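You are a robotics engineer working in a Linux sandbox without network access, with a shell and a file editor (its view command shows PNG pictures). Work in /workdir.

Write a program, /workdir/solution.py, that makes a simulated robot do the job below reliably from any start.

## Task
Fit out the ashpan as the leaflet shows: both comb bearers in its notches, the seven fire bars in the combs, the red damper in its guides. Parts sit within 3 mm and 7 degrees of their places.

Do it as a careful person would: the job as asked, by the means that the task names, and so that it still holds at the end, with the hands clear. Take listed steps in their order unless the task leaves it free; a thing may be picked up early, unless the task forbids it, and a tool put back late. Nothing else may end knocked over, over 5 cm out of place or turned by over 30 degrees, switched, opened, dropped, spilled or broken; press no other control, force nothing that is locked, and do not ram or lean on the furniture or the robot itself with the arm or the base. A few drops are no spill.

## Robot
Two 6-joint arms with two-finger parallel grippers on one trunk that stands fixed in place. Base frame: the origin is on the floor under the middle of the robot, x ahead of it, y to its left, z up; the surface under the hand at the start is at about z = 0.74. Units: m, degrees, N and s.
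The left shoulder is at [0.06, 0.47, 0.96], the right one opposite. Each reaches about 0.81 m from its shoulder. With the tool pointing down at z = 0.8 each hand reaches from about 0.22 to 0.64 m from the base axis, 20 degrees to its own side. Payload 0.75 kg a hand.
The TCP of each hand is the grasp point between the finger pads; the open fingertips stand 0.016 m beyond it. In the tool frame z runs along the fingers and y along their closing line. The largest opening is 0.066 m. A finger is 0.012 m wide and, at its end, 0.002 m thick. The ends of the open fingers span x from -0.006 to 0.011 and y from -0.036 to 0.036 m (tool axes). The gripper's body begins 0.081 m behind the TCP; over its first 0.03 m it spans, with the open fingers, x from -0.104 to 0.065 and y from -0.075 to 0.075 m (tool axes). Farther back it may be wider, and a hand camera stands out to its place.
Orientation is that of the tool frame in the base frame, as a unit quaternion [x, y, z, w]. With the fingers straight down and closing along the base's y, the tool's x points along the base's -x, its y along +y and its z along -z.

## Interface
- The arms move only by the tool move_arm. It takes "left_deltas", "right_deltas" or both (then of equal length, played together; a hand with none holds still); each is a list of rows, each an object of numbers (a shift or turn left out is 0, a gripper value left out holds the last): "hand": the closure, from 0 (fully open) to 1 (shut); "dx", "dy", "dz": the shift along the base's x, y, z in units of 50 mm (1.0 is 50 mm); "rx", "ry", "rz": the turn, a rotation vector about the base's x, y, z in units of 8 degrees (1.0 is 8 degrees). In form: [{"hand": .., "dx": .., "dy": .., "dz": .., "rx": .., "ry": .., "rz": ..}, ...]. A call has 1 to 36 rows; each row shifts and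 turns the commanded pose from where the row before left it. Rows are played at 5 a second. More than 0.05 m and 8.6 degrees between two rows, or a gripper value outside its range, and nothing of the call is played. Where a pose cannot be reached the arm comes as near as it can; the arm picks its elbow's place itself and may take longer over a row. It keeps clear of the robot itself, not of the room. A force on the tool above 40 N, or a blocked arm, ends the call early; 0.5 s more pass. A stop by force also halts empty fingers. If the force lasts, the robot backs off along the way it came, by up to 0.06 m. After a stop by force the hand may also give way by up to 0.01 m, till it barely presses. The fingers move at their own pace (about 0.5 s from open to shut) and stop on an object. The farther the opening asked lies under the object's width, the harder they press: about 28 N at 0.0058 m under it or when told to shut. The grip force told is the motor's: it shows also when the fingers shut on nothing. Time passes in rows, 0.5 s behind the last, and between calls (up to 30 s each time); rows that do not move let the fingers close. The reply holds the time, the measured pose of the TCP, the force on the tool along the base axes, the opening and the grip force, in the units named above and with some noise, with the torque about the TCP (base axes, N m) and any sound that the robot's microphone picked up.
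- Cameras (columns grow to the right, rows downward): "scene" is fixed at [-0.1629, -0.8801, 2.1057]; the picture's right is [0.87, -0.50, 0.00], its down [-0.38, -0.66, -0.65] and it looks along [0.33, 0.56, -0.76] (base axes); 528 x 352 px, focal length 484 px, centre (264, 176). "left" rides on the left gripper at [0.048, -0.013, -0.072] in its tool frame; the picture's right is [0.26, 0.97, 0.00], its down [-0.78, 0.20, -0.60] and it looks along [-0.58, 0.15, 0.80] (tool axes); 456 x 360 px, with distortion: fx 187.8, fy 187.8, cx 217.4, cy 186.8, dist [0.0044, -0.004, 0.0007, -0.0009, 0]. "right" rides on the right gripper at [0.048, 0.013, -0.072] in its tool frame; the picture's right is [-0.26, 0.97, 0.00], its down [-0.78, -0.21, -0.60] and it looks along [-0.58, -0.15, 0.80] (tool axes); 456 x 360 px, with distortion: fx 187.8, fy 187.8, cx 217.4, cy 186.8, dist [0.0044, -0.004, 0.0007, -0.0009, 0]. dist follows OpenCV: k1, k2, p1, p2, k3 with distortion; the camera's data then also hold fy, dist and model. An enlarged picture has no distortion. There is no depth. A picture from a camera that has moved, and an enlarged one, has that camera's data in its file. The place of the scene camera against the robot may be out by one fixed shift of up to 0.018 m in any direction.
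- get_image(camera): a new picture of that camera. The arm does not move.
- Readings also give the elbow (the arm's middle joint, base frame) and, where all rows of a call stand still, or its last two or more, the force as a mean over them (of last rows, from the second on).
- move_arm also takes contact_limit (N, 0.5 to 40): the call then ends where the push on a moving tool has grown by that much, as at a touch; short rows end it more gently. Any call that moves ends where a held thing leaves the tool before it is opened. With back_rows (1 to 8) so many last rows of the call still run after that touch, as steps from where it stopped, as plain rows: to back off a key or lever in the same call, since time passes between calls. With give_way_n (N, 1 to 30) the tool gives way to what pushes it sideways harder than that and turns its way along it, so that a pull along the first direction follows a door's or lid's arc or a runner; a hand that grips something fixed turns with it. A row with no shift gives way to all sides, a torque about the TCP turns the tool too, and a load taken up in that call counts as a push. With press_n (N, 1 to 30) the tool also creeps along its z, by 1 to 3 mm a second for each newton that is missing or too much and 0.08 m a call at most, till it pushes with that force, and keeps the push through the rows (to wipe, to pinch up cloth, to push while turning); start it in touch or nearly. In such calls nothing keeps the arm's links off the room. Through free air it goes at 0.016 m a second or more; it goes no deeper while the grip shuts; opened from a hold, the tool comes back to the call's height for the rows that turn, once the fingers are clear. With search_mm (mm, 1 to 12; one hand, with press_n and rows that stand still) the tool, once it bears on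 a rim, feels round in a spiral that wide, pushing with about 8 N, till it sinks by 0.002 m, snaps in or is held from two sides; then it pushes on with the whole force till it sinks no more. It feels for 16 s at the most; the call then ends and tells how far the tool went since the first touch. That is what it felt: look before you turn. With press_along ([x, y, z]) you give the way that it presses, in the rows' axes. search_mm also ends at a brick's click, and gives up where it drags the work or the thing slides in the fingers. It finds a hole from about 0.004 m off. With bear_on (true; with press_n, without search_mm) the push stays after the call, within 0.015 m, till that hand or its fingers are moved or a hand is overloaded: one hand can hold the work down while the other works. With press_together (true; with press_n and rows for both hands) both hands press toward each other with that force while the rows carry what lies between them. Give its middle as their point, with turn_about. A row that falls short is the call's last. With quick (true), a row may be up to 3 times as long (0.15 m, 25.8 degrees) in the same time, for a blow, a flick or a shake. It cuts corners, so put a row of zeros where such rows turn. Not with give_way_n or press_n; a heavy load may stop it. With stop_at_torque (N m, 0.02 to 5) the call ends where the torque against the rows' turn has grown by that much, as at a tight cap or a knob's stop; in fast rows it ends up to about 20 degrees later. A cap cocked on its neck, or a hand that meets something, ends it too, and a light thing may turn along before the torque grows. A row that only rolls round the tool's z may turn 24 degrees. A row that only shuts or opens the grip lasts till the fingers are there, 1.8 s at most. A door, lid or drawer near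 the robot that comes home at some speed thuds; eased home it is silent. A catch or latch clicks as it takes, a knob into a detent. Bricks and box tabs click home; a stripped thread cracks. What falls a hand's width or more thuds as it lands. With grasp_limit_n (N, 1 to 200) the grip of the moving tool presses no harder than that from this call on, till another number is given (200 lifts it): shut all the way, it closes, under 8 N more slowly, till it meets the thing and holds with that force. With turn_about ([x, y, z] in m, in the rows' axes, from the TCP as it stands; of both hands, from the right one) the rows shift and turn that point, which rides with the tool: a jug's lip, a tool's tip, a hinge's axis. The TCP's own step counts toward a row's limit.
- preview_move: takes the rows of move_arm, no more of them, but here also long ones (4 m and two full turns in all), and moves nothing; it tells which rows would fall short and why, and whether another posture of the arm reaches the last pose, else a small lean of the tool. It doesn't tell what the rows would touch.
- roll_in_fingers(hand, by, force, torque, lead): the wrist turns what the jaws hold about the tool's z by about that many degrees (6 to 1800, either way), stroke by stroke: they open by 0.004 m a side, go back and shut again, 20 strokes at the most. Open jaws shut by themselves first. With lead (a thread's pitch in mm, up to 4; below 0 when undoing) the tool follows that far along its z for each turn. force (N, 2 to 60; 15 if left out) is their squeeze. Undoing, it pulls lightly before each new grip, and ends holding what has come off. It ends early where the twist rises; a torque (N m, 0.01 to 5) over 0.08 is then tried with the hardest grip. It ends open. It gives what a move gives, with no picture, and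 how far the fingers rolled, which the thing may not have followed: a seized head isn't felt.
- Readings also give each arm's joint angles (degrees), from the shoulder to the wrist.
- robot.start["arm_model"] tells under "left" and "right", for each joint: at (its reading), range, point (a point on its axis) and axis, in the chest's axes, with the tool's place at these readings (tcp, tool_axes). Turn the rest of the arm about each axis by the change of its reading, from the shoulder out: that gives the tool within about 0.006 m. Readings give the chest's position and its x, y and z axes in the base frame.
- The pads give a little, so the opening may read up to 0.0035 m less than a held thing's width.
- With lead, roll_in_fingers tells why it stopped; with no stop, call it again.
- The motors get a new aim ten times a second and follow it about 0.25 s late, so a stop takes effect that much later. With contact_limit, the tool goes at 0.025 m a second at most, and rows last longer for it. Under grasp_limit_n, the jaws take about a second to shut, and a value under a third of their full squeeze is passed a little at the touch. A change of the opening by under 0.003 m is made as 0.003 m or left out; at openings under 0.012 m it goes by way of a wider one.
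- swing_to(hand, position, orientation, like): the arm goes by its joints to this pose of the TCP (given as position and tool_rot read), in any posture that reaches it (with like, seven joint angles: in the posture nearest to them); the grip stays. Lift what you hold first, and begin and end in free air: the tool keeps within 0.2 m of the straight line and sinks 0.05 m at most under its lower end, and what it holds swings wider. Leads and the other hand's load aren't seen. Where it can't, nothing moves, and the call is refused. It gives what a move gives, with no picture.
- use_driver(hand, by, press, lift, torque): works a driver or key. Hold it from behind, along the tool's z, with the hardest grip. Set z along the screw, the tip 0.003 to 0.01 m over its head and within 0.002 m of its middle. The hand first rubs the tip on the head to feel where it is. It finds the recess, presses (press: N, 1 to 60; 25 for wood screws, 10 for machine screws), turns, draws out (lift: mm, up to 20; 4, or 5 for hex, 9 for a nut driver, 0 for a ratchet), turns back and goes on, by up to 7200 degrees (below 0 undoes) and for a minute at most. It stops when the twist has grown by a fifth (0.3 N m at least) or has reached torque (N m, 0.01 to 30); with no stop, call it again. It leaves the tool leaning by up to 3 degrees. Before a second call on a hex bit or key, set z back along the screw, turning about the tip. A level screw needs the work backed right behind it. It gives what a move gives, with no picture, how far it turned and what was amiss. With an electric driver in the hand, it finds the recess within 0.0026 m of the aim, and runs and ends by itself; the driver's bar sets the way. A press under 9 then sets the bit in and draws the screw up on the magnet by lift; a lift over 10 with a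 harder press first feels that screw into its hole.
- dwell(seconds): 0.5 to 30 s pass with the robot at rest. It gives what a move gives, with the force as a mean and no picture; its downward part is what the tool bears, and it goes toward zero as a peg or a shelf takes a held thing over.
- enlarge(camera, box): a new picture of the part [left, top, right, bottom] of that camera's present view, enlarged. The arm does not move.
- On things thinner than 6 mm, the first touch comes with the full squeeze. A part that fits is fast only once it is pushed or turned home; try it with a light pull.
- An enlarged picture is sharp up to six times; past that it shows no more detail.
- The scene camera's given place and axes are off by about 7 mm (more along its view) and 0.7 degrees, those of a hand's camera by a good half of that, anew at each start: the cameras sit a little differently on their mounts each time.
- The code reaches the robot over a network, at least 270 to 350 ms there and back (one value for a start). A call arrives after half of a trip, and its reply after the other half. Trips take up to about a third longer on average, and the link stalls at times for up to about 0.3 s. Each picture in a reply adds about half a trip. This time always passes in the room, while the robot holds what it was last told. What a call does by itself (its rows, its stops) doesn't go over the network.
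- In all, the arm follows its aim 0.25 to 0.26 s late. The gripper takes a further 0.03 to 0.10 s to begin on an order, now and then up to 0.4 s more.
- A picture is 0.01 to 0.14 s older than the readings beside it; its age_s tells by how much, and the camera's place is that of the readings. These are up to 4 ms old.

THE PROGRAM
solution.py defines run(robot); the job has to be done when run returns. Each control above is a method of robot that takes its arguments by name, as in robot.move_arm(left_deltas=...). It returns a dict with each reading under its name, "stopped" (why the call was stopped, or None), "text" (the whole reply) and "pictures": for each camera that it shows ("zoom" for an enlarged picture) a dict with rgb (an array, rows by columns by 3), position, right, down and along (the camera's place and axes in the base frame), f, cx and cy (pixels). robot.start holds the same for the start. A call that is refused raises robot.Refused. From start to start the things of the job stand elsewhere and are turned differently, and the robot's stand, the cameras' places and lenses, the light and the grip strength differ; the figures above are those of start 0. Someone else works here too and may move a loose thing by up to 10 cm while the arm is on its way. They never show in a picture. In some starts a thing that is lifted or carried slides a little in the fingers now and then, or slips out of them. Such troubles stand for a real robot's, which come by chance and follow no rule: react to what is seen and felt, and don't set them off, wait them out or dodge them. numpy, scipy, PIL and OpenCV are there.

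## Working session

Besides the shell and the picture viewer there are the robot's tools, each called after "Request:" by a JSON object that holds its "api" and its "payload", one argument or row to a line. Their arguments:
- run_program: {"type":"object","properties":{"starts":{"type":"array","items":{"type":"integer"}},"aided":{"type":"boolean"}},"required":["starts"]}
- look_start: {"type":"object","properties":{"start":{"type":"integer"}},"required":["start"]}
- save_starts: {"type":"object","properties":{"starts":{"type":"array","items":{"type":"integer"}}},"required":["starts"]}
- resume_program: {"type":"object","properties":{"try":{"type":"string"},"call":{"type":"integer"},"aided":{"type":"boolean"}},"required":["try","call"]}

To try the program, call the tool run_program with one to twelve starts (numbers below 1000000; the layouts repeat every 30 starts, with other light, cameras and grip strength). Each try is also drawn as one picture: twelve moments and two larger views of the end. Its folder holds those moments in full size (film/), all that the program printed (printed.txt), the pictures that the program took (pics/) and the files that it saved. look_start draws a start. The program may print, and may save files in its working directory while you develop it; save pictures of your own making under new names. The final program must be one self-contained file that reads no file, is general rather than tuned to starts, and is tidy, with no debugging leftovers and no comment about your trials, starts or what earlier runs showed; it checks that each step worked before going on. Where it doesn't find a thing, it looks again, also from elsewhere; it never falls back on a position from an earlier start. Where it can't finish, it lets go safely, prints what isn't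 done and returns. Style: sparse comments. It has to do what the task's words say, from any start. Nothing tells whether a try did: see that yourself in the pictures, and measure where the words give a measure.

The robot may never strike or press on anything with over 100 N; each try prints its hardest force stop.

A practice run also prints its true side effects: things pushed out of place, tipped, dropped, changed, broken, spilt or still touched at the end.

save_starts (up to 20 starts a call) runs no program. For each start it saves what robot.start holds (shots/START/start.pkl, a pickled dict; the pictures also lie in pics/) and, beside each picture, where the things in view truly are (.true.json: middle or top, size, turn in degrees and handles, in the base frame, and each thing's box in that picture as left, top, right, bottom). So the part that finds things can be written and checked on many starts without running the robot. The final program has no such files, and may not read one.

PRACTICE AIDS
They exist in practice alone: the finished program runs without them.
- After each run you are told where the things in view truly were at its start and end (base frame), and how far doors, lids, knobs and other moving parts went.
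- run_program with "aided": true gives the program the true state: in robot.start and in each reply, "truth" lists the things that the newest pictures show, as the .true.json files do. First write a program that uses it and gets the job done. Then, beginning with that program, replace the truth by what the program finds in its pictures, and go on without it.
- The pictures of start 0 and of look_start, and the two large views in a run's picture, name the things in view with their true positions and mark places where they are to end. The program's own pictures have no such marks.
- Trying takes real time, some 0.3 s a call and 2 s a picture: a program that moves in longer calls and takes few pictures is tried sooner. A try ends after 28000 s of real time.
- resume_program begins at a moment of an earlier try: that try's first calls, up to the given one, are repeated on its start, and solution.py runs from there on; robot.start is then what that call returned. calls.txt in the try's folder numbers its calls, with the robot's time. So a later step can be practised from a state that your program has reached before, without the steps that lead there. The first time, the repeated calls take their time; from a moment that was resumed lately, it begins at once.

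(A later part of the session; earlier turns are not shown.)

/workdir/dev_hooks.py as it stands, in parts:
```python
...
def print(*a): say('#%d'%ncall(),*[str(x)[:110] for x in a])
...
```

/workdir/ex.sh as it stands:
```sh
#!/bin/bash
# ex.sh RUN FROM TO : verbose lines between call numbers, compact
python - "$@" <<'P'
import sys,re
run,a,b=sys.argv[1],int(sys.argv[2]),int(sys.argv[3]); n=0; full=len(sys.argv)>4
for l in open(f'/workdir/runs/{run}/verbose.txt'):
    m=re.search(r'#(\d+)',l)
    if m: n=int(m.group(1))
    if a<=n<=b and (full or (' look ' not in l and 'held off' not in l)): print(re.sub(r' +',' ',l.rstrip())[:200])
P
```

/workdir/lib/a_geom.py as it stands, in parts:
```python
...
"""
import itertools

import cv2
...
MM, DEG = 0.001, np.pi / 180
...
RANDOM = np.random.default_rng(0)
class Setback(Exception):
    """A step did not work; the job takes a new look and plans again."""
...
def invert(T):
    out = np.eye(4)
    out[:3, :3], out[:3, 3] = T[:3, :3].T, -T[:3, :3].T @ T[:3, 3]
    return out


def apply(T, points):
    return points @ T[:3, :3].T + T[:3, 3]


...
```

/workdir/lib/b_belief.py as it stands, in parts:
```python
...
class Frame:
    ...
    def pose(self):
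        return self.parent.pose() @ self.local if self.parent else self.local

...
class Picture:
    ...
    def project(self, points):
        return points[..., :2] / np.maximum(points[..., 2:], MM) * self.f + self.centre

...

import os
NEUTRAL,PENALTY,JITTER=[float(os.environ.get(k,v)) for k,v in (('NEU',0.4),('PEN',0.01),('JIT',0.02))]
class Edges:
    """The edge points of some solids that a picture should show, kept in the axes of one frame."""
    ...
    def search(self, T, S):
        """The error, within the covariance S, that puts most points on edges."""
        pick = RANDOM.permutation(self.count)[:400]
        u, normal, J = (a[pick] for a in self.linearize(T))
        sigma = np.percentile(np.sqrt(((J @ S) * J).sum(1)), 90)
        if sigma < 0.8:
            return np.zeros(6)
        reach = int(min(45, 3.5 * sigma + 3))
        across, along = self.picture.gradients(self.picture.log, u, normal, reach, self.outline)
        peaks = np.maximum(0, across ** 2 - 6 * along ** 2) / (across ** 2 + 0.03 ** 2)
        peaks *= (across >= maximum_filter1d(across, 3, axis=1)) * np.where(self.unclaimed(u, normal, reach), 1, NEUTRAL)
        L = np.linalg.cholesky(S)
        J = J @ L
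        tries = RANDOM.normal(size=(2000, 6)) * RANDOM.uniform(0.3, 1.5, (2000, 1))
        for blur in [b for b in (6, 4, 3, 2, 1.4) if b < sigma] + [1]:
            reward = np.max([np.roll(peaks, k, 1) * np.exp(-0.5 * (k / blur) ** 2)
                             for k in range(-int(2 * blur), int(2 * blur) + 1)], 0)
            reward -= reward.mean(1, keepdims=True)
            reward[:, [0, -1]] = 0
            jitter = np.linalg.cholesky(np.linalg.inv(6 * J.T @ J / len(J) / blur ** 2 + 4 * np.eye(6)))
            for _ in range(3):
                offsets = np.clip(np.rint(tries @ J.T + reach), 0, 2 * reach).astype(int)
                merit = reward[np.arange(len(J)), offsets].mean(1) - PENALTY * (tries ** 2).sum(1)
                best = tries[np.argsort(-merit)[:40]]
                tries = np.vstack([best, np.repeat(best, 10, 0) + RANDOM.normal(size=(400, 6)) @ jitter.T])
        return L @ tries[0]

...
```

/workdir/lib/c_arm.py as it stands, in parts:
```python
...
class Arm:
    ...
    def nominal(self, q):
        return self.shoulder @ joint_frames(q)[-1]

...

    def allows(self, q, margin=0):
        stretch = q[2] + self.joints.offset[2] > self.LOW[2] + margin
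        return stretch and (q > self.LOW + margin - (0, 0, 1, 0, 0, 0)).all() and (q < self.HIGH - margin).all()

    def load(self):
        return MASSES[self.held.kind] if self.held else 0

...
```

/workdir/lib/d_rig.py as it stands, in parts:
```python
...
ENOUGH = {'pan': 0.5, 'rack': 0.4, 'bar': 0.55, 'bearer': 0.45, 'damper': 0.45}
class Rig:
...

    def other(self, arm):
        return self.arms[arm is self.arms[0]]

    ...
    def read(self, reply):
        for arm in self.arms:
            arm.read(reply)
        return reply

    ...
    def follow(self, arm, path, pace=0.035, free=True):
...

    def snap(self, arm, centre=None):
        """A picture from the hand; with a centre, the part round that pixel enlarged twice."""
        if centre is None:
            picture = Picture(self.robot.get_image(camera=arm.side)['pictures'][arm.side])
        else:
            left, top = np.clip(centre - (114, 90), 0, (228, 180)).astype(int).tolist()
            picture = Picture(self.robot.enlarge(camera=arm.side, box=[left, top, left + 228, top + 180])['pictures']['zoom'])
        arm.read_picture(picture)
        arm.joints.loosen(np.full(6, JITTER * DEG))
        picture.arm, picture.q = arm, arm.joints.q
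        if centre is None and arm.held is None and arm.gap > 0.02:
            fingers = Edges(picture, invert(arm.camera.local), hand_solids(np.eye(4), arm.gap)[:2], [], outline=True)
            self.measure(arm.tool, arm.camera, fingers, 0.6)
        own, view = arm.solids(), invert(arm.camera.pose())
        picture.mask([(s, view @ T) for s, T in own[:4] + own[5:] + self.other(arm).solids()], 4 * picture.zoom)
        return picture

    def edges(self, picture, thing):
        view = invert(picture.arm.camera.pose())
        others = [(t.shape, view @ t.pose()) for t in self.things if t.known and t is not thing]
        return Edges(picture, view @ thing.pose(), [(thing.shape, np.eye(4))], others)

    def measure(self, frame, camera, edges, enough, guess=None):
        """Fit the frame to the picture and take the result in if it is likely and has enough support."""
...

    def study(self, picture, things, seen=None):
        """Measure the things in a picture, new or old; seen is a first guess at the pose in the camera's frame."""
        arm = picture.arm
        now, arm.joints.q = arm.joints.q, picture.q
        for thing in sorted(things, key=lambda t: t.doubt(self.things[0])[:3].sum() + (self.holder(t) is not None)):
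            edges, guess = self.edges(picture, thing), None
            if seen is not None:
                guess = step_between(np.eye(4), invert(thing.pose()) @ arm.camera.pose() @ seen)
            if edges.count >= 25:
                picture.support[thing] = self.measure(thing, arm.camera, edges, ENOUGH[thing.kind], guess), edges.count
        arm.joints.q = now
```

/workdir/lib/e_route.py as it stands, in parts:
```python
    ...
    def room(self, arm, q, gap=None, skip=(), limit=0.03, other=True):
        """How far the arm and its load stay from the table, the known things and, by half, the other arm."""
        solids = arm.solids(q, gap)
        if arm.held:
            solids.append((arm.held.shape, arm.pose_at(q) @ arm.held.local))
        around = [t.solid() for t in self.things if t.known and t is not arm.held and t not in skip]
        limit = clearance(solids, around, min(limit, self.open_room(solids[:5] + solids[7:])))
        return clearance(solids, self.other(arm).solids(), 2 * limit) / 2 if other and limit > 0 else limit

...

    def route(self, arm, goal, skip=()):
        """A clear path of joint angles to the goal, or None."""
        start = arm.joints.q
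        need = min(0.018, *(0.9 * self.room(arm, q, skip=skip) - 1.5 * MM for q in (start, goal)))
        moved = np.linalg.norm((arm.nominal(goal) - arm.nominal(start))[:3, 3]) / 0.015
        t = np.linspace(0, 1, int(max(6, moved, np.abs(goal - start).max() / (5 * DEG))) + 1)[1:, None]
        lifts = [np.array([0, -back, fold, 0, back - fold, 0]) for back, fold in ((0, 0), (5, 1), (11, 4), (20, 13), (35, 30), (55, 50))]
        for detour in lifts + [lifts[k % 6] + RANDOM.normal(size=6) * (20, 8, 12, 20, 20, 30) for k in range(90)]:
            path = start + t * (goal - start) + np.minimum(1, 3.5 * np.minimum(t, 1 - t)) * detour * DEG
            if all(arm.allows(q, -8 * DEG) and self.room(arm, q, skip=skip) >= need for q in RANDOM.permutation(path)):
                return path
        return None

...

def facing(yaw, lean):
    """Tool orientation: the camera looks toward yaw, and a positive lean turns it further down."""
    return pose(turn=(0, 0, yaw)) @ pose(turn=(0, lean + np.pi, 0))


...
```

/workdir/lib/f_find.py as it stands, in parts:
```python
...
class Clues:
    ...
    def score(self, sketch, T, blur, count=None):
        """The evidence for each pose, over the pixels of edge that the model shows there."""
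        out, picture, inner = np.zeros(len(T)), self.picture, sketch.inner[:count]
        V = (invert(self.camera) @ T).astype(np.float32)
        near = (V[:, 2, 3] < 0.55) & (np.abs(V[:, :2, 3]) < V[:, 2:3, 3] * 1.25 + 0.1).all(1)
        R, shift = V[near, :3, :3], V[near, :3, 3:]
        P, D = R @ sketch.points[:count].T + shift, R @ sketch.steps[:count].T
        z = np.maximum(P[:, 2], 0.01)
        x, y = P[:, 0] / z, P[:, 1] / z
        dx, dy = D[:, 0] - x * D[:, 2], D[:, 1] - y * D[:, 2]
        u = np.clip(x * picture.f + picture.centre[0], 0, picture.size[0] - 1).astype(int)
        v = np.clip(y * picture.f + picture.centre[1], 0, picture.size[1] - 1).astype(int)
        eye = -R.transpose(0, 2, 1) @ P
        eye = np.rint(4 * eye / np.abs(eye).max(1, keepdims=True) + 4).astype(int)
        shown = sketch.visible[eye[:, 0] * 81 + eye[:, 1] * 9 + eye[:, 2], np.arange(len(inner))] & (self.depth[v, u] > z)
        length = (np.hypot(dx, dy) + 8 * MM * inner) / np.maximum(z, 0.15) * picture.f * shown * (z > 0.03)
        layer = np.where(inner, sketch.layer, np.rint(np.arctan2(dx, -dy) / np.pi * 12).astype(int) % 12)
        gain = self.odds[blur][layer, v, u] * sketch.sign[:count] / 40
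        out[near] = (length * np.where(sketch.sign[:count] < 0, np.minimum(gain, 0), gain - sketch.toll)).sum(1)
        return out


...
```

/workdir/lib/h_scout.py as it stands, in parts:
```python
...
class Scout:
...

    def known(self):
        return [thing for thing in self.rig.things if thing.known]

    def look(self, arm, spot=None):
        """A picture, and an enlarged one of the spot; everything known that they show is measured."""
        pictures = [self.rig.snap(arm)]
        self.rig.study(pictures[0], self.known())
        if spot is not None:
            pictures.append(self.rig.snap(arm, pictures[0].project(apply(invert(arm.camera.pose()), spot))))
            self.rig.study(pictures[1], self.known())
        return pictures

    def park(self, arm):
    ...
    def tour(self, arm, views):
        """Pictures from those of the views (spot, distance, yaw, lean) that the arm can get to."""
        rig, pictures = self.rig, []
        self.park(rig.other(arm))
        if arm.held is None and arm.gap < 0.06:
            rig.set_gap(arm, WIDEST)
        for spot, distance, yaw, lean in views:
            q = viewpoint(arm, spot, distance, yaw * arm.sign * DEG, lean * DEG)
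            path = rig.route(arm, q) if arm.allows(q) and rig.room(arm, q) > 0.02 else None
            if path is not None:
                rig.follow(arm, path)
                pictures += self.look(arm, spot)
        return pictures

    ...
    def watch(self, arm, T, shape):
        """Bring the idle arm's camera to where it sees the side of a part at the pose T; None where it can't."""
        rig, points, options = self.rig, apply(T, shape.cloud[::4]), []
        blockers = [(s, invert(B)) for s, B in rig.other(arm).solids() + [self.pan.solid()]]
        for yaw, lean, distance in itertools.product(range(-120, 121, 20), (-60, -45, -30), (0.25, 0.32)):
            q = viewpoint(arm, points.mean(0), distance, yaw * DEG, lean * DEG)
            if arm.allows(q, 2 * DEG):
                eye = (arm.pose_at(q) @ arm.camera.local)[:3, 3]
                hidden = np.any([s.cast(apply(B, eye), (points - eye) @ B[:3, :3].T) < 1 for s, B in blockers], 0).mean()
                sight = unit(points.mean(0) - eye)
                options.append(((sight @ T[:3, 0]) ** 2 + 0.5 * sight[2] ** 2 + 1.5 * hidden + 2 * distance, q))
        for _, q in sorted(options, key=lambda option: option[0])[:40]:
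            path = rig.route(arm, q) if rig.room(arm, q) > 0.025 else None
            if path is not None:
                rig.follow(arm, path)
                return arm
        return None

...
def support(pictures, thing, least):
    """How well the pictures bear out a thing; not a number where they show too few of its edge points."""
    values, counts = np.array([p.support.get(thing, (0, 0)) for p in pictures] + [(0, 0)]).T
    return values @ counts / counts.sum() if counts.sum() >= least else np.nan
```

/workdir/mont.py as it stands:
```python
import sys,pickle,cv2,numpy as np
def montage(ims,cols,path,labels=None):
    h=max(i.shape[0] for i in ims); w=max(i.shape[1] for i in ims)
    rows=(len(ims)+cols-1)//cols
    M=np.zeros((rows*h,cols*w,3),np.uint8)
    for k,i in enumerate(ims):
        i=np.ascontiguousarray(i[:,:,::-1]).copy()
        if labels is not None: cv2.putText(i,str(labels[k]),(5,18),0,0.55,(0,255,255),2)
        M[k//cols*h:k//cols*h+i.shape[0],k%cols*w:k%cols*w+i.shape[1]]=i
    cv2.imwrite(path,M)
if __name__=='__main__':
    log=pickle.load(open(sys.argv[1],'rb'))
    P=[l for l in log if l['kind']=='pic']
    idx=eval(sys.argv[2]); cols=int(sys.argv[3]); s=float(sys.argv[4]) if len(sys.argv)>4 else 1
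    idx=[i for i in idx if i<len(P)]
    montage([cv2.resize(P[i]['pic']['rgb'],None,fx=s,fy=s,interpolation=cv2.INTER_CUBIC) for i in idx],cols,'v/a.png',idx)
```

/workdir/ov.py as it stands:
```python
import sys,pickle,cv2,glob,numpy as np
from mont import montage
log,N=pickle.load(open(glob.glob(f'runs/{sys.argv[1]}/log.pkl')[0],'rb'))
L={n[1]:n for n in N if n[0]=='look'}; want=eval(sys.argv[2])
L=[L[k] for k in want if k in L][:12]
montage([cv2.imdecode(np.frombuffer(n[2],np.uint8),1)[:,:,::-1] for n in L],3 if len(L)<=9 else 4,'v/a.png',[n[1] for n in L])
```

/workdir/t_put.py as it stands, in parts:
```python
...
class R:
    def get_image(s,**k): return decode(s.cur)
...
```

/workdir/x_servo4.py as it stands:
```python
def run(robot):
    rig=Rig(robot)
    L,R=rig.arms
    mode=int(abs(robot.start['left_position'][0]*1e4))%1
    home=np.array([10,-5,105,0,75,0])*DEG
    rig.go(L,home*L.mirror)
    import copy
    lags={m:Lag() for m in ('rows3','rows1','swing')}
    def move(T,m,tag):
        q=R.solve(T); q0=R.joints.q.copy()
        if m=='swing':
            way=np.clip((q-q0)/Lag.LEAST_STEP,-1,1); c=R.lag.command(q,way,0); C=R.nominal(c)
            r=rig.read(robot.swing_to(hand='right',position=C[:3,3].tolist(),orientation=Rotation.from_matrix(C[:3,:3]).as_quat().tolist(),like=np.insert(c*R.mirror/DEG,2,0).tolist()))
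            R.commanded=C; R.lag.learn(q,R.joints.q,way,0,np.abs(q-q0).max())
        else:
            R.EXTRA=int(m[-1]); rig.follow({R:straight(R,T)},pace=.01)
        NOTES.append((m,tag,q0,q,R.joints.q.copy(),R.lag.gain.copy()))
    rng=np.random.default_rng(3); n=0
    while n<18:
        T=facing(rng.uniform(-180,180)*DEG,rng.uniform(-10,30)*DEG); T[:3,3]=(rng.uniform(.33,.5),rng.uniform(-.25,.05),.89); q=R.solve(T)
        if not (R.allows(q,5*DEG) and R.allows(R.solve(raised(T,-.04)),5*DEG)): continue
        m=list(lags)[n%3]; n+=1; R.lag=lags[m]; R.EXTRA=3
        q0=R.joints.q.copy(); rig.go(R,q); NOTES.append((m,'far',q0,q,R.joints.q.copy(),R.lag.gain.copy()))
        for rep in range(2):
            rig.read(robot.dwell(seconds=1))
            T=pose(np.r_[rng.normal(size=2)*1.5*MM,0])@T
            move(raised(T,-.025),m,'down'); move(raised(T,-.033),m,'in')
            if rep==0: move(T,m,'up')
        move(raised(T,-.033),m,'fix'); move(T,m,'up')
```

View /workdir/v/a.png

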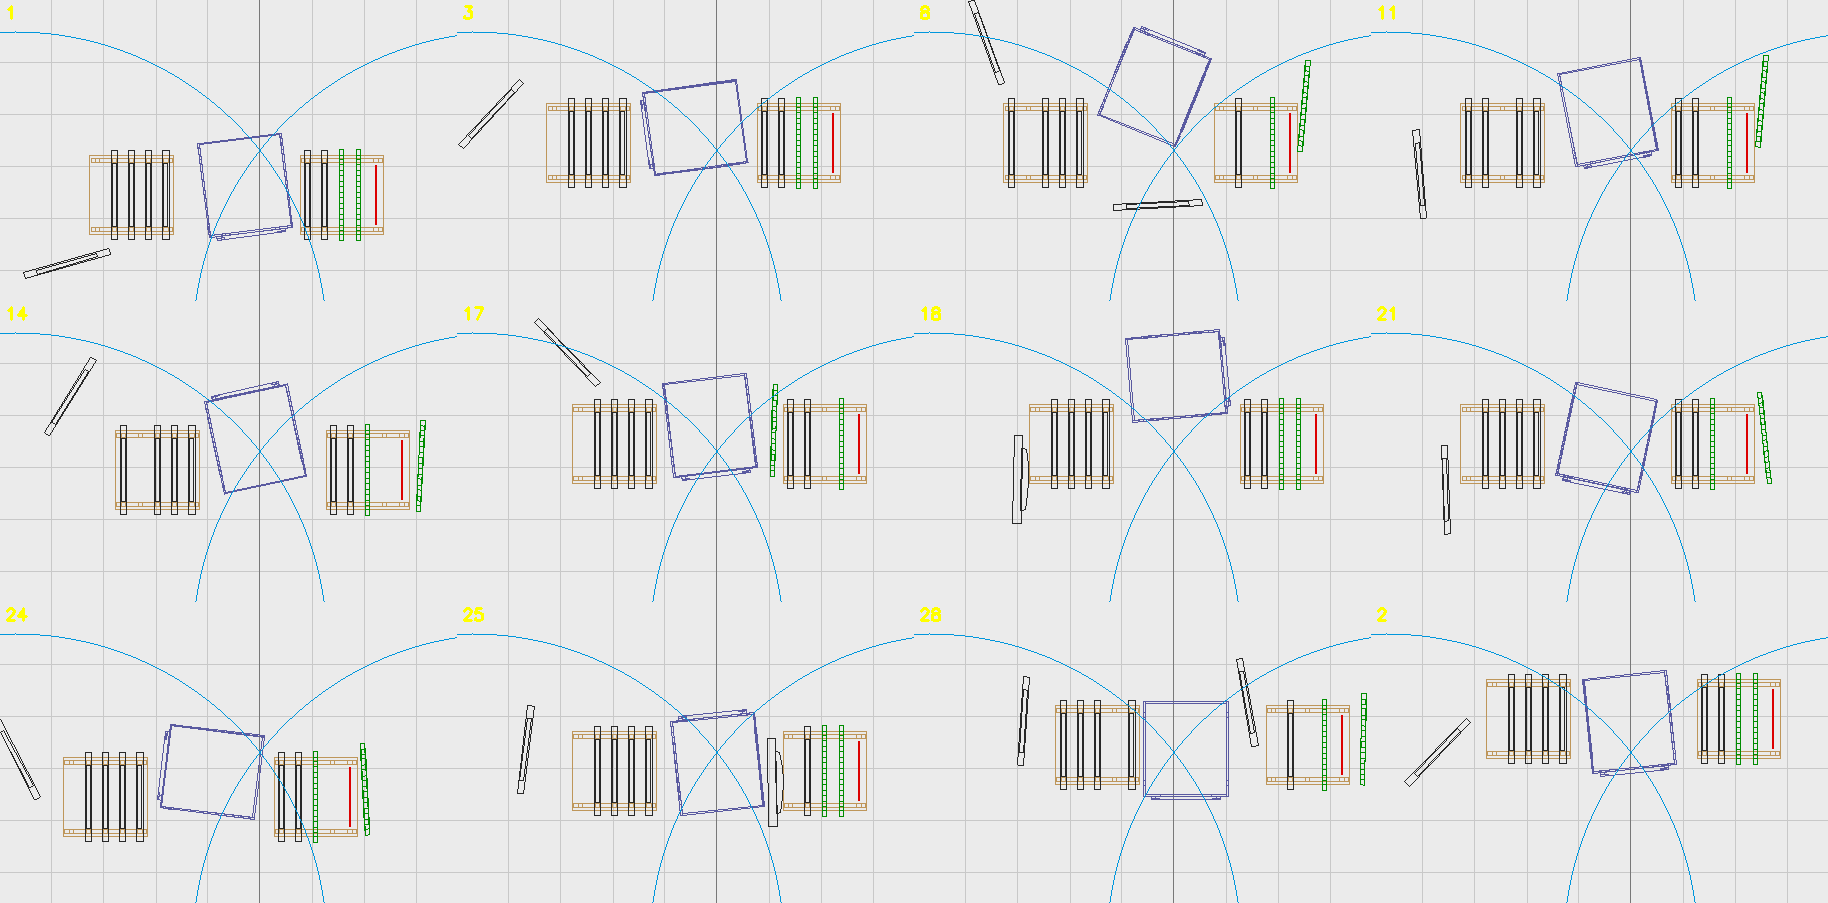

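```bash
cd /workdir && python - <<'E'
import re,glob,numpy as np
for f in sorted(glob.glob('runs/020_*/verbose.txt')):
    cur=None; n=0
    for l in open(f):
        m=re.search(r'#(\d+)',l)
        if m: n=int(m.group(1))
        if n>360: break
        if l.startswith('TAKE'):
            if cur: print(f[9:16],cur,offs[:1],offs[-1:])
            cur=' '.join(l.split()[1:7]); offs=[]
        if 'held off' in l and cur:
            v=np.array(re.search(r'\[(.*?)\]',l).group(1).split(),float); offs.append(v[[0,2,4]].round(0).tolist())
E
```

```text
start0/ #77 bea3 right r0 o0 l15 [[0.0, 2.0, 0.0]] [[0.0, 1.0, 0.0]]
start0/ #106 bea4 right r0 o-11 l15 [[-0.0, 1.0, 0.0]] [[-0.0, 1.0, -0.0]]
start0/ #135 bar9 left r0 o-0 l15 [[-1.0, 1.0, -4.0]] [[2.0, 4.0, -21.0]]
start0/ #168 bar10 left r0 o-0 l15 [[-1.0, -0.0, -0.0]] [[-1.0, -0.0, -5.0]]
start0/ #197 bar8 left r0 o-0 l15 [[-0.0, 1.0, -4.0]] [[2.0, 1.0, -7.0]]
start0/ #226 bar5 left r0 o0 l15 [] []
start0/ #251 bar8 left r0 o-0 l15 [[-0.0, 0.0, -2.0]] [[1.0, -2.0, -11.0]]
start0/ #339 bar5 left r82 o-14 l-0 [[1.0, -0.0, -0.0]] [[1.0, -0.0, -1.0]]
start10 #77 bea3 right r0 o-0 l-0 [[-1.0, 1.0, -0.0]] [[-1.0, 0.0, -0.0]]
start10 #107 bea4 right r0 o-21 l28 [[2.0, 0.0, 0.0]] [[2.0, 0.0, 0.0]]
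start10 #118 bea4 left r0 o21 l-40 [[1.0, -0.0, 0.0]] [[1.0, -1.0, 0.0]]
start10 #149 bar9 left r0 o-0 l15 [[-1.0, 1.0, -3.0]] [[-1.0, 1.0, -3.0]]
start10 #168 bar7 left r0 o-0 l15 [[-0.0, 1.0, -2.0]] [[-1.0, 2.0, -2.0]]
start10 #188 bar10 right r0 o0 l15 [[-1.0, 3.0, -3.0]] [[2.0, 1.0, -5.0]]
start10 #259 bar5 right r0 o-0 l15 [[-1.0, 3.0, -3.0]] [[0.0, 0.0, -3.0]]
start12 #77 bea4 right r0 o-10 l28 [[1.0, 1.0, -0.0]] [[0.0, 2.0, 1.0]]
start12 #106 bea3 right r0 o-0 l15 [[0.0, 2.0, -1.0]] [[-0.0, 5.0, -1.0]]
start12 #135 bar6 left r0 o0 l15 [[-0.0, 1.0, -1.0]] [[-0.0, 1.0, 0.0]]
start12 #164 bar10 left r0 o0 l15 [] []
start12 #185 bar8 left r0 o-0 l15 [[-1.0, 0.0, -2.0]] [[-1.0, -1.0, -5.0]]
start12 #216 bar9 left r0 o0 l15 [[-1.0, -0.0, -1.0]] [[-0.0, -1.0, -6.0]]
start12 #249 bar11 left r0 o-0 l15 [[-0.0, 1.0, -1.0]] [[-0.0, 1.0, 0.0]]
start12 #278 bar10 left r0 o0 l15 [[-0.0, 4.0, -3.0]] [[0.0, 1.0, -0.0]]
start13 #77 bea3 right r0 o0 l28 [[-0.0, -0.0, -0.0]] [[-0.0, -0.0, -0.0]]
start13 #106 bea4 right r0 o-10 l28 [[1.0, 2.0, 0.0]] [[1.0, 5.0, -2.0]]
start13 #145 bar7 right r0 o0 l15 [[-2.0, -0.0, -1.0]] [[5.0, 1.0, -4.0]]
start13 #199 bar7 left r0 o-0 l28 [] []
start13 #229 bar7 right r0 o-12 l15 [[-0.0, -0.0, -7.0]] [[5.0, 2.0, -9.0]]
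start4/ #77 bea3 right r0 o0 l15 [[1.0, 0.0, 0.0]] [[1.0, 1.0, -0.0]]
start4/ #110 bea4 right r0 o-21 l15 [[0.0, 0.0, 0.0]] [[0.0, -0.0, -0.0]]
start4/ #139 bar10 left r0 o-0 l15 [[-0.0, -0.0, -0.0]] [[-1.0, -1.0, -4.0]]
start4/ #176 bar5 left r0 o-0 l28 [[-2.0, 0.0, -1.0]] [[-1.0, -0.0, -4.0]]
start4/ #257 bar6 left r0 o0 l28 [[-2.0, 1.0, -0.0]] [[-0.0, 0.0, 0.0]]
start9/ #77 bea3 right r0 o-10 l28 [[0.0, -1.0, -0.0]] [[-0.0, -1.0, -0.0]]
start9/ #110 bea4 right r0 o10 l-28 [[0.0, -0.0, 0.0]] [[0.0, -0.0, 0.0]]
start9/ #140 bar6 left r0 o-0 l15 [[-0.0, 3.0, -1.0]] [[1.0, 1.0, 0.0]]
start9/ #169 bar9 left r0 o0 l15 [[-1.0, 1.0, -3.0]] [[2.0, 1.0, -6.0]]
start9/ #198 bar7 left r0 o-0 l15 [[-0.0, 3.0, -3.0]] [[2.0, 3.0, -14.0]]
start9/ #231 bar11 left r0 o-0 l15 [[-1.0, -1.0, -0.0]] [[1.0, -2.0, -0.0]]
start9/ #260 bar10 left r0 o-0 l15 [[-0.0, 3.0, -2.0]] [[-0.0, 0.0, -0.0]]
```

```bash
cd /workdir && ./ex.sh 020_start0 336 470 1 | cut -c1-170 | grep -v "held off" | head -120
```

```text
 #336 look r pan0:0.79 rac1:0.52 bea3:0.55 bea4:0.66 bar8:0.89 bar9:0.86 bar10:0.94 bar11:0.66
 #337 look rz pan0:0.90 rac1:0.63 bea3:0.79 bea4:0.77 bar8:0.95 bar9:0.94 bar10:0.96 bar11:0.82
 #338 look l pan0:0.77 rac1:0.61 rac2:0.51 bea3:0.67 bea4:0.72 bar5:0.85 bar6:0.89 bar7:0.90 bar8:0.87 bar9:0.77 bar10:0.84
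 SEATED fire bar 3 [-1.24 -0.69 0.2 -2.04 0.08 -0.1 ] doubt [0.14 0.15 0.13 0.3 0.11 0.14]
TAKE #339 bar5 left r82 o-14 l-0 gap 32 [395. 139. 766.] [ -30. 0. -178.]
 #340 gap l 32.0 -> 32.1 0.0 t 538.8
 #342 look l pan0:0.85 rac1:0.75 bea4:0.44 bar5:0.98 bar6:0.88 bar7:0.56 bar8:0.92 bar9:1.00 bar10:1.00 dam12:0.71
 #343 reach l z 45.6 miss [0.9 0.69 0.29] F [-1.9 2.2 2.2] gap 32.1
 #344 reach l z 33.4 miss [1.22 0.07 0.25] F [-2. 1.3 2. ] gap 32.1
 #345 gap l 0.0 -> 27.3 28.3 t 550.8
 #346 reach l z 93.9 miss [-1.27 1.29 -1.53] F [ 2. -2.2 -5.7] gap 27.2
 #347 look l pan0:0.75 rac1:0.18 rac2:0.32 bea4:0.61 bar5:0.75 bar6:0.93 bar7:0.85 bar8:0.99 bar9:0.89 bar10:1.00 dam12:0.83
 #349 look l pan0:0.82 rac2:0.37 bea3:0.61 bar5:0.74 bar8:0.91 bar9:1.00 bar10:0.94
TAKE #349 bar5 right r0 o-24 l28 gap 24 [346. 9. 920.] [-41. 0. 151.]
 #350 gap r 30.0 -> 29.8 0.0 t 558.0
 #352 look r pan0:0.71 rac1:0.55 rac2:0.27 bea3:0.59 bea4:0.59 bar5:0.80 bar8:0.90 bar10:0.78 bar11:0.82
 #353 gap r 24.0 -> 23.8 0.1 t 564.8
 #354 reach r z 207.8 miss [ 1.38 0.92 -0.08] F [-0.5 -3. -0.3] gap 23.8
 #355 reach r z 192.7 miss [0.4 0.47 1.03] F [-0.9 -4.5 0.5] gap 23.8
 #356 gap r 0.0 -> 11.4 27.6 t 569.6
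 #357 gap l 32.9 -> 33.0 0.1 t 570.8
 #358 reach l z 235.5 miss [ 0.12 -1.06 3.1 ] F [-0.5 -0.2 -2.2] gap 33.0
 #359 look r pan0:0.71 rac1:0.31 bea3:0.65 bea4:0.48 bar5:0.86 bar8:0.94 bar9:0.92 bar10:0.88
PUT #359 fire bar 4 right
 watch (array([ 0.03, 0.92, -0.38]), np.float64(0.25))
 #363 look l pan0:0.72 bea3:0.53 bea4:0.58 bar5:0.71 bar6:0.91 bar8:0.91 bar9:0.87 bar10:0.93
 #364 look lz pan0:0.75 bea3:0.70 bea4:0.70 bar5:0.80 bar6:0.93 bar8:0.93 bar9:0.93 bar10:0.94 dam12:0.74
 #365 look r pan0:0.83 rac1:0.61 rac2:0.68 bea4:0.71 bar5:0.75 bar6:0.94 bar7:0.64 bar8:0.80 bar9:0.84 bar10:0.89
 to seat [-0.05 -4.52 51.29 -7.47 -0.38 0.08]
 #366 reach r z 79.5 miss [0.99 1.41 2.07] F [-3.1 -5.3 0.1] gap 11.3
 #367 look l pan0:0.82 rac2:0.26 bea4:0.71 bar5:0.72 bar6:0.90 bar7:0.78 bar8:0.94 bar9:0.87 bar10:0.95 dam12:0.65
 #368 look lz pan0:0.89 rac2:0.48 bea4:0.74 bar5:0.47 bar6:0.96 bar7:0.90 bar8:0.95 bar9:0.89 bar10:0.95 dam12:0.78
 #369 look r pan0:0.85 rac1:0.55 rac2:0.43 bea4:0.64 bar5:0.83 bar6:0.88 bar8:0.88 bar9:0.90 bar10:0.86
 to seat [-1.33 -2.15 13.73 0.14 1.71 0.09]
 #370 reach r z 80.6 miss [ 0.25 0.99 -2.18] F [ 1.9 5.8 -0.3] gap 11.3
 #371 look l pan0:0.76 rac2:0.26 bea4:0.65 bar5:0.92 bar6:0.90 bar7:0.79 bar8:0.95 bar9:0.86 bar10:0.94 dam12:0.64
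 #372 look lz pan0:0.90 rac2:0.45 bea4:0.71 bar5:0.82 bar6:0.96 bar7:0.90 bar8:0.97 bar9:0.88 bar10:0.95 dam12:0.81
 #373 look r pan0:0.89 rac1:0.60 rac2:0.44 bea4:0.65 bar5:0.87 bar6:0.90 bar8:0.89 bar9:0.91 bar10:0.86
 to seat [ 0.18 -0.98 11.01 1.77 -0.32 0.03]
 #374 reach r z 79.6 miss [ 0.11 1.09 -3.51] F [3.2 5.6 0.9] gap 11.3
 #375 look l pan0:0.78 rac2:0.29 bea4:0.61 bar5:0.90 bar6:0.89 bar7:0.79 bar8:0.95 bar9:0.85 bar10:0.93 dam12:0.66
 #376 look lz pan0:0.91 rac2:0.44 bea4:0.72 bar5:0.94 bar6:0.97 bar7:0.89 bar8:0.95 bar9:0.88 bar10:0.95 dam12:0.81
 #377 look r pan0:0.86 rac1:0.60 rac2:0.46 bea4:0.62 bar5:0.89 bar6:0.87 bar8:0.82 bar9:0.94 bar10:0.83
 to seat [-0.5 -0.69 9.18 1.82 -0.43 -0.05]
 #378 reach r z 78.8 miss [ 1.02 0.46 -1.58] F [ 2.5 7.3 -0.1] gap 11.3
 #379 look l pan0:0.73 rac2:0.30 bea4:0.65 bar5:0.95 bar6:0.89 bar7:0.79 bar8:0.94 bar9:0.86 bar10:0.93 dam12:0.66
 #380 look lz pan0:0.91 rac2:0.45 bea4:0.74 bar5:0.96 bar6:0.96 bar7:0.89 bar8:0.95 bar9:0.90 bar10:0.95 dam12:0.80
 #381 look r pan0:0.86 rac1:0.77 rac2:0.43 bea4:0.58 bar5:0.88 bar6:0.83 bar8:0.84 bar9:0.93 bar10:0.80
 to seat [-0.79 -0.57 10.97 0.48 0.04 -0.35]
 #382 reach r z 68.0 miss [2.21 1.4 2.66] F [-1.3 0.9 1.5] gap 11.3
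 #383 look l pan0:0.77 rac2:0.26 bea4:0.68 bar5:0.94 bar6:0.90 bar7:0.78 bar8:0.93 bar9:0.85 bar10:0.94 dam12:0.67
 #384 look lz pan0:0.93 rac2:0.48 bea4:0.68 bar5:0.96 bar6:0.95 bar7:0.91 bar8:0.96 bar9:0.89 bar10:0.95 dam12:0.81
 #385 look r pan0:0.85 rac1:0.68 rac2:0.38 bea4:0.66 bar5:0.89 bar6:0.84 bar8:0.81 bar9:0.95 bar10:0.86
 to seat [-1.98 -1.33 2.42 0.59 -2.05 -0.49]
 #386 reach r z 67.8 miss [ 1.62 0.68 -0.91] F [ 2.4 5.4 -0.8] gap 11.3
 #387 look l pan0:0.77 rac2:0.25 bea4:0.64 bar5:0.94 bar6:0.89 bar7:0.78 bar8:0.92 bar9:0.85 bar10:0.96 dam12:0.67
 #388 look lz pan0:0.88 rac2:0.44 bea4:0.61 bar5:0.82 bar6:0.96 bar7:0.92 bar8:0.95 bar9:0.89 bar10:0.94 dam12:0.82
 #389 look r pan0:0.80 rac1:0.75 rac2:0.43 bea4:0.58 bar5:0.86 bar6:0.90 bar8:0.78 bar9:0.93 bar10:0.93
 to seat [-2.92 -1.7 -3.34 -1.28 -0.13 -0.3 ]
 #390 reach r z 71.6 miss [0.12 1.46 1.09] F [-0.1 -1.5 0.6] gap 11.3
 #391 look l pan0:0.76 rac2:0.27 bea4:0.59 bar5:0.89 bar6:0.90 bar7:0.77 bar8:0.94 bar9:0.87 bar10:0.95 dam12:0.68
 #392 look lz pan0:0.92 rac2:0.44 bea4:0.71 bar5:0.96 bar6:0.96 bar7:0.92 bar8:0.96 bar9:0.90 bar10:0.96 dam12:0.79
 #393 look r pan0:0.89 rac1:0.71 rac2:0.41 bea4:0.55 bar5:0.89 bar6:0.82 bar8:0.85 bar9:0.95 bar10:0.74
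 to seat [ 1.38 -2. 7.55 0.71 0.66 -0.11]
!! #393 Looking again: fire bar 4 does not go down into its place
 #394 reach r z 133.5 miss [ 1.43 0.22 -2.09] F [ 0.3 0.4 -0.2] gap 11.3
 #396 gap l 66.0 -> 66.0 0.0 t 616.6
 #398 look l pan0:0.76 rac1:0.57 rac2:0.34 bea3:0.66 bea4:0.54 bar5:0.88 bar6:0.86 bar7:0.91 bar8:0.89 bar9:0.94 bar10:0.75 dam12:0.71
 #399 look lz pan0:0.86 rac2:0.62 bea3:0.80 bea4:0.72 bar6:0.95 bar7:0.99 bar8:0.87 bar9:0.93 bar10:0.85 dam12:0.74
 #401 look l pan0:0.60 rac1:0.67 rac2:0.28 bea3:0.73 bea4:0.49 bar6:0.94 bar7:0.90 bar8:0.90 bar9:0.35 bar10:0.90
 #402 look lz pan0:0.91 rac1:0.71 rac2:0.42 bea3:0.76 bea4:0.63 bar6:1.00 bar8:0.93 bar9:0.57 bar10:0.89
 #404 look l pan0:0.69 rac1:0.62 bea3:0.67 bea4:0.44 bar8:0.83 bar9:0.84 bar10:0.90 bar11:0.85
 #405 look lz pan0:0.89 rac1:0.49 bea3:0.80 bea4:0.79 bar8:0.57 bar9:0.75 bar10:0.91
 #408 look r pan0:0.79 rac1:0.66 bea3:0.60 bea4:0.73 bar5:0.83 bar8:0.84 bar9:0.76 bar10:0.87
 #409 look rz pan0:0.89 rac1:0.73 bea3:0.60 bea4:0.82 bar5:0.89 bar8:0.91 bar9:0.50 bar10:0.92
 #411 look r pan0:0.66 rac1:0.68 rac2:0.53 bea3:0.75 bea4:0.53 bar5:0.80 bar6:0.91 bar7:0.83 bar8:0.78 bar9:0.90 bar10:0.80
 #412 look rz pan0:0.89 rac1:0.52 rac2:0.60 bea3:0.79 bea4:0.65 bar5:0.95 bar6:0.91 bar8:0.81 bar9:0.70 bar10:0.91
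 #414 look r pan0:0.71 bea3:0.72 bea4:0.58 bar5:0.63 bar8:0.73 bar9:0.45 bar10:0.84 dam12:0.57
 #415 look rz pan0:0.89 bea3:0.83 bea4:0.80 bar5:0.82 bar8:0.78 bar9:0.67 bar10:0.86
 review pan0:0.81 rac1:0.63 rac2:0.47 bea3:0.74 bea4:0.66 bar5:0.82 bar6:0.92 bar7:0.90 bar8:0.82 bar9:0.70 bar10:0.86 bar11:nan dam12:nan
 searched; missing [] cpu 73 mem 778
 #417 look r pan0:0.69 rac1:0.53 rac2:0.54 bea3:0.69 bea4:0.48 bar5:0.74 bar7:0.91 bar8:0.68 bar9:0.75 bar10:0.68 dam12:0.50
 to seat [ 11.43 -17.95 125.9 0.2 -0.62 -84.42]
TAKE #417 bar5 left r0 o24 l-40 gap 24 [401. -2. 914.] [ 1. -0. -90.]
 #418 gap l 30.0 -> 30.0 0.0 t 651.2
 #420 look l pan0:0.43 rac2:0.39 bea4:0.71 bar5:0.82 bar6:0.71 bar7:0.79 dam12:0.68
 #421 gap l 24.0 -> 24.0 0.1 t 656.4
 #422 reach l z 214.7 miss [-0.71 0.91 -1.05] F [ 0.1 -1.4 1.8] gap 24.0
 #423 reach l z 195.0 miss [-0.66 0.66 -0.36] F [1.4 0.7 1.7] gap 24.0
 #424 gap l 0.0 -> 11.1 27.8 t 661.2
 #425 gap r 17.3 -> 17.3 0.0 t 662.4
 #426 reach r z 257.6 miss [-0.15 0.17 1.42] F [-0.3 -0.7 -1.6] gap 17.3
 #427 look l pan0:0.68 rac2:0.56 bea3:0.78 bar5:0.22 bar6:0.66 bar7:0.78
!! #427 Looking again: a bar is not where it was expected
 #428 reach l z 249.0 miss [-0.4 0.64 -3.74] F [-0.3 -0.3 -5.5] gap 11.2
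 #429 gap r 22.3 -> 22.3 0.1 t 668.4
 #430 reach r z 316.2 miss [-1.51 -1.06 0.38] F [-0.2 0.5 -2.6] gap 22.3
 #433 look l pan0:0.65 rac1:0.66 rac2:0.54 bea3:0.61 bea4:0.60 bar5:0.11 bar8:0.81 bar10:0.81
 #434 look lz pan0:0.79 rac2:0.59 bea3:0.79 bea4:0.60 bar5:0.13 bar6:0.56 bar8:0.81 bar10:0.85
 #436 look l pan0:0.52 rac1:0.71 rac2:0.30 bea3:0.72 bea4:0.42 bar5:0.12 bar6:0.89 bar7:0.89 bar8:0.89 dam12:0.75
 #437 look lz pan0:0.89 rac1:0.72 rac2:0.36 bea3:0.82 bea4:0.56 bar5:0.10 bar6:0.97 bar8:0.86
 #439 look l pan0:0.71 bea4:0.47 bar5:0.07 bar8:0.63 bar10:0.78 bar11:0.07
 #440 look lz pan0:0.84 bea3:0.48 bea4:0.70 bar5:0.18 bar8:0.69 bar10:0.79
 #442 gap r 66.0 -> 66.0 0.2 t 692.6
 #444 look r pan0:0.70 rac1:0.63 bea3:0.60 bea4:0.71 bar5:0.21 bar8:0.91 bar10:0.90
 #445 look rz pan0:0.76 rac1:0.67 bea3:0.55 bea4:0.72 bar8:0.94 bar10:0.93
 #447 look r pan0:0.55 rac1:0.58 rac2:0.48 bea3:0.66 bea4:0.42 bar6:0.90 bar7:0.86 bar8:0.74 bar10:0.79
 #448 look rz pan0:0.63 rac1:0.49 rac2:0.54 bea3:0.70 bea4:0.59 bar6:0.89 bar8:0.78 bar10:0.87
 #450 look r pan0:0.64 rac2:0.49 bea3:0.66 bea4:0.51 bar6:0.90 bar7:0.81 bar8:0.78 bar10:0.86 dam12:0.56
 #451 look rz pan0:0.85 bea3:0.75 bea4:0.76 bar8:0.85 bar10:0.88
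 review pan0:0.73 rac1:0.64 rac2:0.45 bea3:0.69 bea4:0.61 bar5:0.13 bar6:0.89 bar7:0.86 bar8:0.82 bar10:0.85 bar11:nan dam12:nan
 adopt 1500 bar9 [397. 81. 789.] [ 0. -0. -6.]
 review bar9:0.47
 adopt 800 bar9 [394. 81. 790.] [ 0. 0. -6.]
 review bar9:0.70
 searched; missing [] cpu 83 mem 778
PUT #451 fire bar 1 left
 watch (array([ 0.09, 0.91, -0.4 ]), np.float64(0.25))
 #455 look r pan0:0.70 rac1:0.33 bea3:0.57 bea4:0.76 bar5:0.07 bar8:0.90 bar9:0.53 bar10:0.95 bar11:0.54
 #456 look rz pan0:0.93 rac1:0.39 bea4:0.81 bar5:0.23 bar8:0.95 bar9:0.48 bar10:0.95 bar11:0.83
```

```bash
cd /workdir && python ov.py 020_start0 "[420,427,433,444,455,456]"
```

```text
(no output)
```

View /workdir/v/a.png

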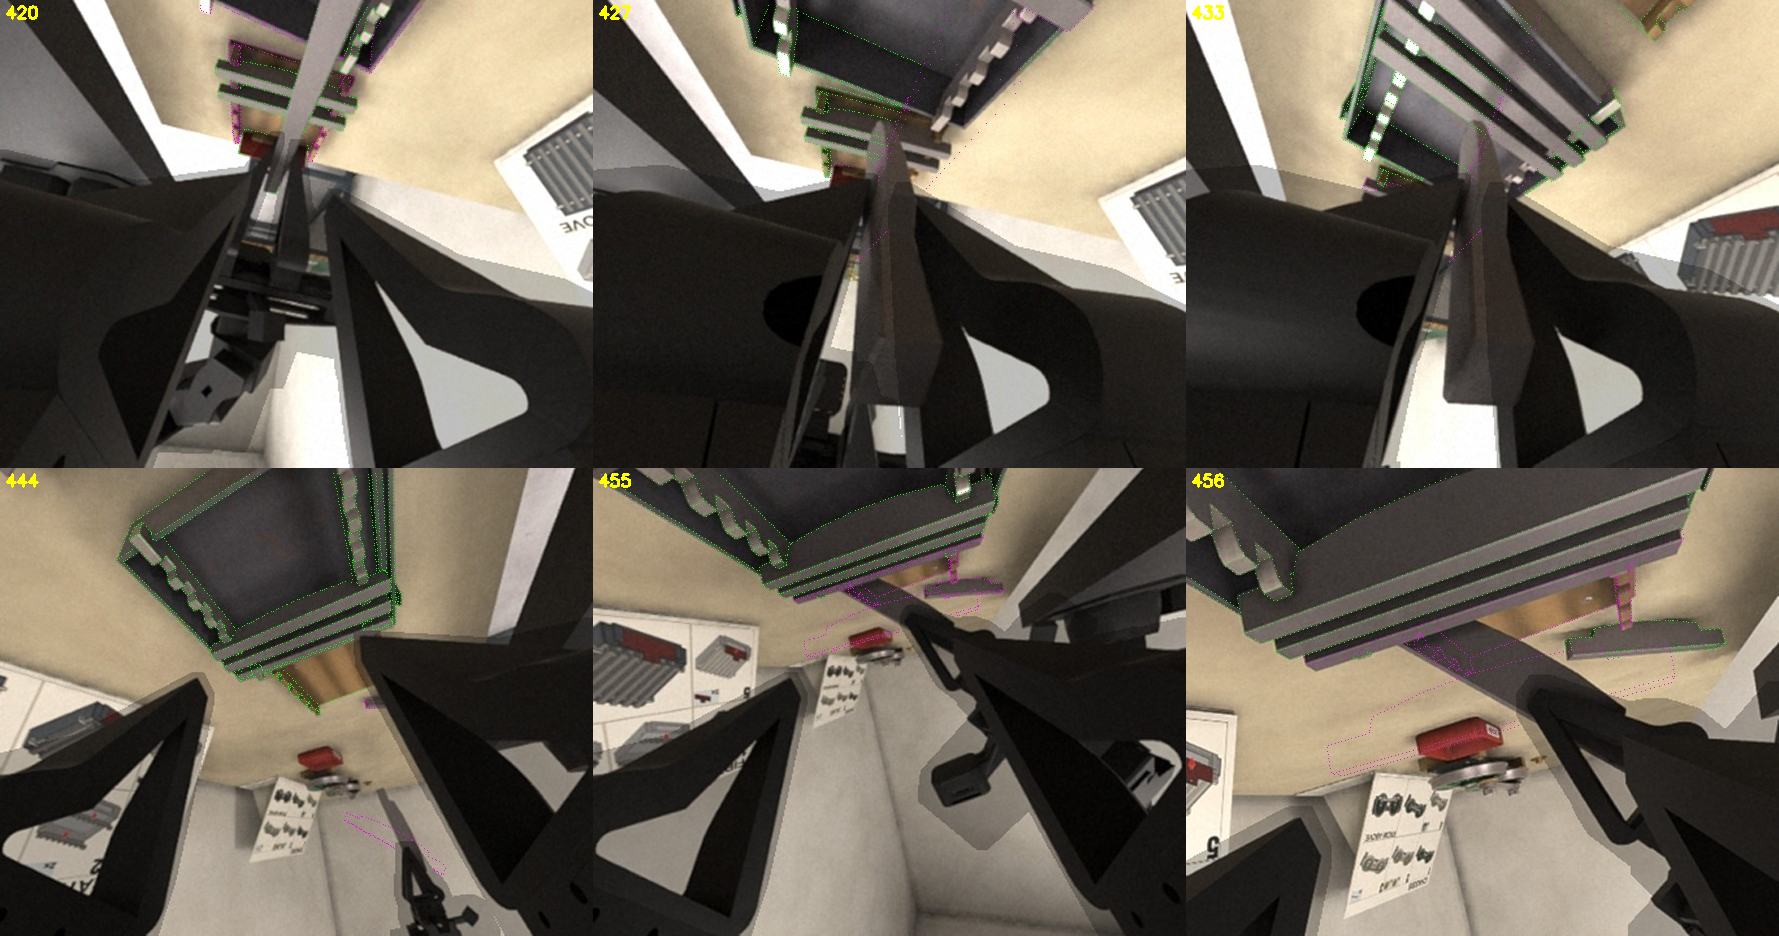

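```bash
cd /workdir && cp -r lib old021_lib && python - <<'E'
p='lib/b_belief.py'; s=open(p).read()
s=s.replace("import os\nNEUTRAL,PENALTY,JITTER=[float(os.environ.get(k,v)) for k,v in (('NEU',0.4),('PEN',0.01),('JIT',0.02))]\n","")
s=s.replace("1, NEUTRAL)","1, 0.4)").replace("PENALTY","0.01")
open(p,'w').write(s)

p='lib/a_geom.py'; s=open(p).read()
s=s.replace("import itertools\n","import copy\nimport itertools\n",1)
open(p,'w').write(s)

p='lib/c_arm.py'; s=open(p).read()
s=s.replace('''    def allows(self, q, margin=0):
        stretch = q[2] + self.joints.offset[2] > self.LOW[2] + margin
        return stretch and (q > self.LOW + margin - (0, 0, 1, 0, 0, 0)).all() and (q < self.HIGH - margin).all()
''','''    def slack(self, q):
        """How far the joints are from their limits, the elbow from being stretched."""
        return np.minimum(q + self.joints.offset * (0, 0, 1, 0, 0, 0) - self.LOW, self.HIGH - q)

    def allows(self, q, margin=0):
        return self.slack(q).min() > margin
''')
open(p,'w').write(s)

p='lib/d_rig.py'; s=open(p).read()
s=s.replace("JITTER","0.02")
s=s.replace('''    def study(self, picture, things, seen=None):
        """Measure the things in a picture, new or old; seen is a first guess at the pose in the camera's frame."""''','''    def study(self, picture, things, seen=None, trial=False):
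        """Measure the things in a picture, the surest first; seen is a guess at the pose in the camera's frame."""''')
s=s.replace('''            if edges.count >= 25:
                picture.support[thing] = self.measure(thing, arm.camera, edges, ENOUGH[thing.kind], guess), edges.count
''','''            picture.support.pop(thing, None)
            if edges.count >= 25:
                enough = np.inf if trial else ENOUGH[thing.kind]
                picture.support[thing] = self.measure(thing, arm.camera, edges, enough, guess), edges.count
''')
s=s.replace('''    def other(self, arm):''','''    def known(self):
        return [thing for thing in self.things if thing.known]

    def other(self, arm):''')
s=s.replace("for t in self.things if t.known and t is not thing]","for t in self.known() if t is not thing]")
open(p,'w').write(s)

p='lib/e_route.py'; s=open(p).read()
s=s.replace("for t in self.things if t.known and t is not arm.held and t not in skip]","for t in self.known() if t is not arm.held and t not in skip]")
a=s.index("    def route("); b=s.index("def facing")
s=s[:a]+'''    def route(self, arm, goal):
        """A clear path of joint angles to the goal, or None. It may be tight only near ends that are."""
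        start = arm.joints.q
        moved = np.linalg.norm((arm.nominal(goal) - arm.nominal(start))[:3, 3])
        t = np.linspace(0, 1, int(max(6, moved / 0.015, np.abs(goal - start).max() / (5 * DEG))) + 1)[1:, None]
        need = np.minimum(0.018, np.minimum(*(0.9 * self.room(arm, q) - 1.5 * MM + 0.08 * moved * gone
                                              for q, gone in ((start, t[:, 0]), (goal, 1 - t[:, 0])))))
        margin = min(-8 * DEG, arm.slack(start).min() - DEG, arm.slack(goal).min() - DEG)
        lifts = [np.array([0, -back, fold, 0, back - fold, 0]) for back, fold in ((0, 0), (5, 1), (11, 4), (20, 13), (35, 30), (55, 50))]
        for detour in lifts + [lifts[k % 6] + RANDOM.normal(size=6) * (20, 8, 12, 20, 20, 30) for k in range(90)]:
            path = start + t * (goal - start) + np.minimum(1, 3.5 * np.minimum(t, 1 - t)) * detour * DEG
            if all(arm.allows(path[i], margin) and self.room(arm, path[i]) >= need[i] for i in RANDOM.permutation(len(t))):
                return path
        return None

    def go(self, arm, goal):
        path = self.route(arm, goal)
        if path is None:
            raise Setback(f'the {arm.side} arm finds no clear way')
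        self.follow(arm, path)


'''+s[b:]
open(p,'w').write(s)

p='lib/f_find.py'; s=open(p).read()
s=s.replace('''        out[near] = (length * np.where(sketch.sign[:count] < 0, np.minimum(gain, 0), gain - sketch.toll)).sum(1)
''','''        gain = np.where(((self.explained[v, u] > 0) & ~inner) | (sketch.sign[:count] < 0), np.minimum(gain, 0), gain)
        out[near] = (length * (gain - sketch.toll * (sketch.sign[:count] > 0))).sum(1)
''')
open(p,'w').write(s)

p='lib/h_scout.py'; s=open(p).read()
s=s.replace('''    def known(self):
        return [thing for thing in self.rig.things if thing.known]

    def look(self, arm, spot=None):
        """A picture, and an enlarged one of the spot; everything known that they show is measured."""
        pictures = [self.rig.snap(arm)]
        self.rig.study(pictures[0], self.known())
        if spot is not None:
            pictures.append(self.rig.snap(arm, pictures[0].project(apply(invert(arm.camera.pose()), spot))))
            self.rig.study(pictures[1], self.known())
        return pictures
''','''    def look(self, arm, spot=None):
        """A picture, enlarged round the spot if there is one; everything known that it shows is measured."""
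        picture = self.rig.snap(arm, spot)
        self.rig.study(picture, self.rig.known())
        return picture
''')
s=s.replace("pictures += self.look(arm, spot)","pictures += [self.look(arm), self.look(arm, spot)]")
s=s.replace("self.known()","self.rig.known()")
s=s.replace("(-60, -45, -30), (0.25, 0.32)","(-45, -30, -15), (0.25, 0.32)").replace("0.5 * sight[2] ** 2","2 * (sight[2] + 0.6) ** 2")
open(p,'w').write(s)

p='lib/d_rig.py'; s=open(p).read()
s=s.replace('''    def snap(self, arm, centre=None):
        """A picture from the hand; with a centre, the part round that pixel enlarged twice."""
        if centre is None:
            picture = Picture(self.robot.get_image(camera=arm.side)['pictures'][arm.side])
        else:
            left, top = np.clip(centre - (114, 90), 0, (228, 180)).astype(int).tolist()
''','''    def snap(self, arm, spot=None):
        """A picture from the hand; with a spot, the part round it enlarged twice."""
        if spot is None:
            picture = Picture(self.robot.get_image(camera=arm.side)['pictures'][arm.side])
        else:
            x, y, z = apply(invert(arm.camera.pose()), spot)
            left, top = np.clip(np.array([x, y]) / z * 188 + (114, 90), 0, (228, 180)).astype(int).tolist()
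''').replace("if centre is None and","if spot is None and")
open(p,'w').write(s)
E
python - <<'E'
import pickle,glob
for L in range(0,30,3):
    s=pickle.load(open(f'/workdir/shots/{L}/start.pkl','rb'))
    print([ (round(p['f']),round(p['cx']),round(p['cy'])) for c,p in s['pictures'].items() if c!='scene'])
E
```

```text
[(188, 217, 187), (188, 217, 187)]
[(188, 217, 187), (188, 217, 187)]
[(188, 217, 187), (188, 217, 187)]
[(188, 217, 187), (188, 217, 187)]
[(188, 217, 187), (188, 217, 187)]
[(188, 217, 187), (188, 217, 187)]
[(188, 217, 187), (188, 217, 187)]
[(188, 217, 187), (188, 217, 187)]
[(188, 217, 187), (188, 217, 187)]
[(188, 217, 187), (188, 217, 187)]
```

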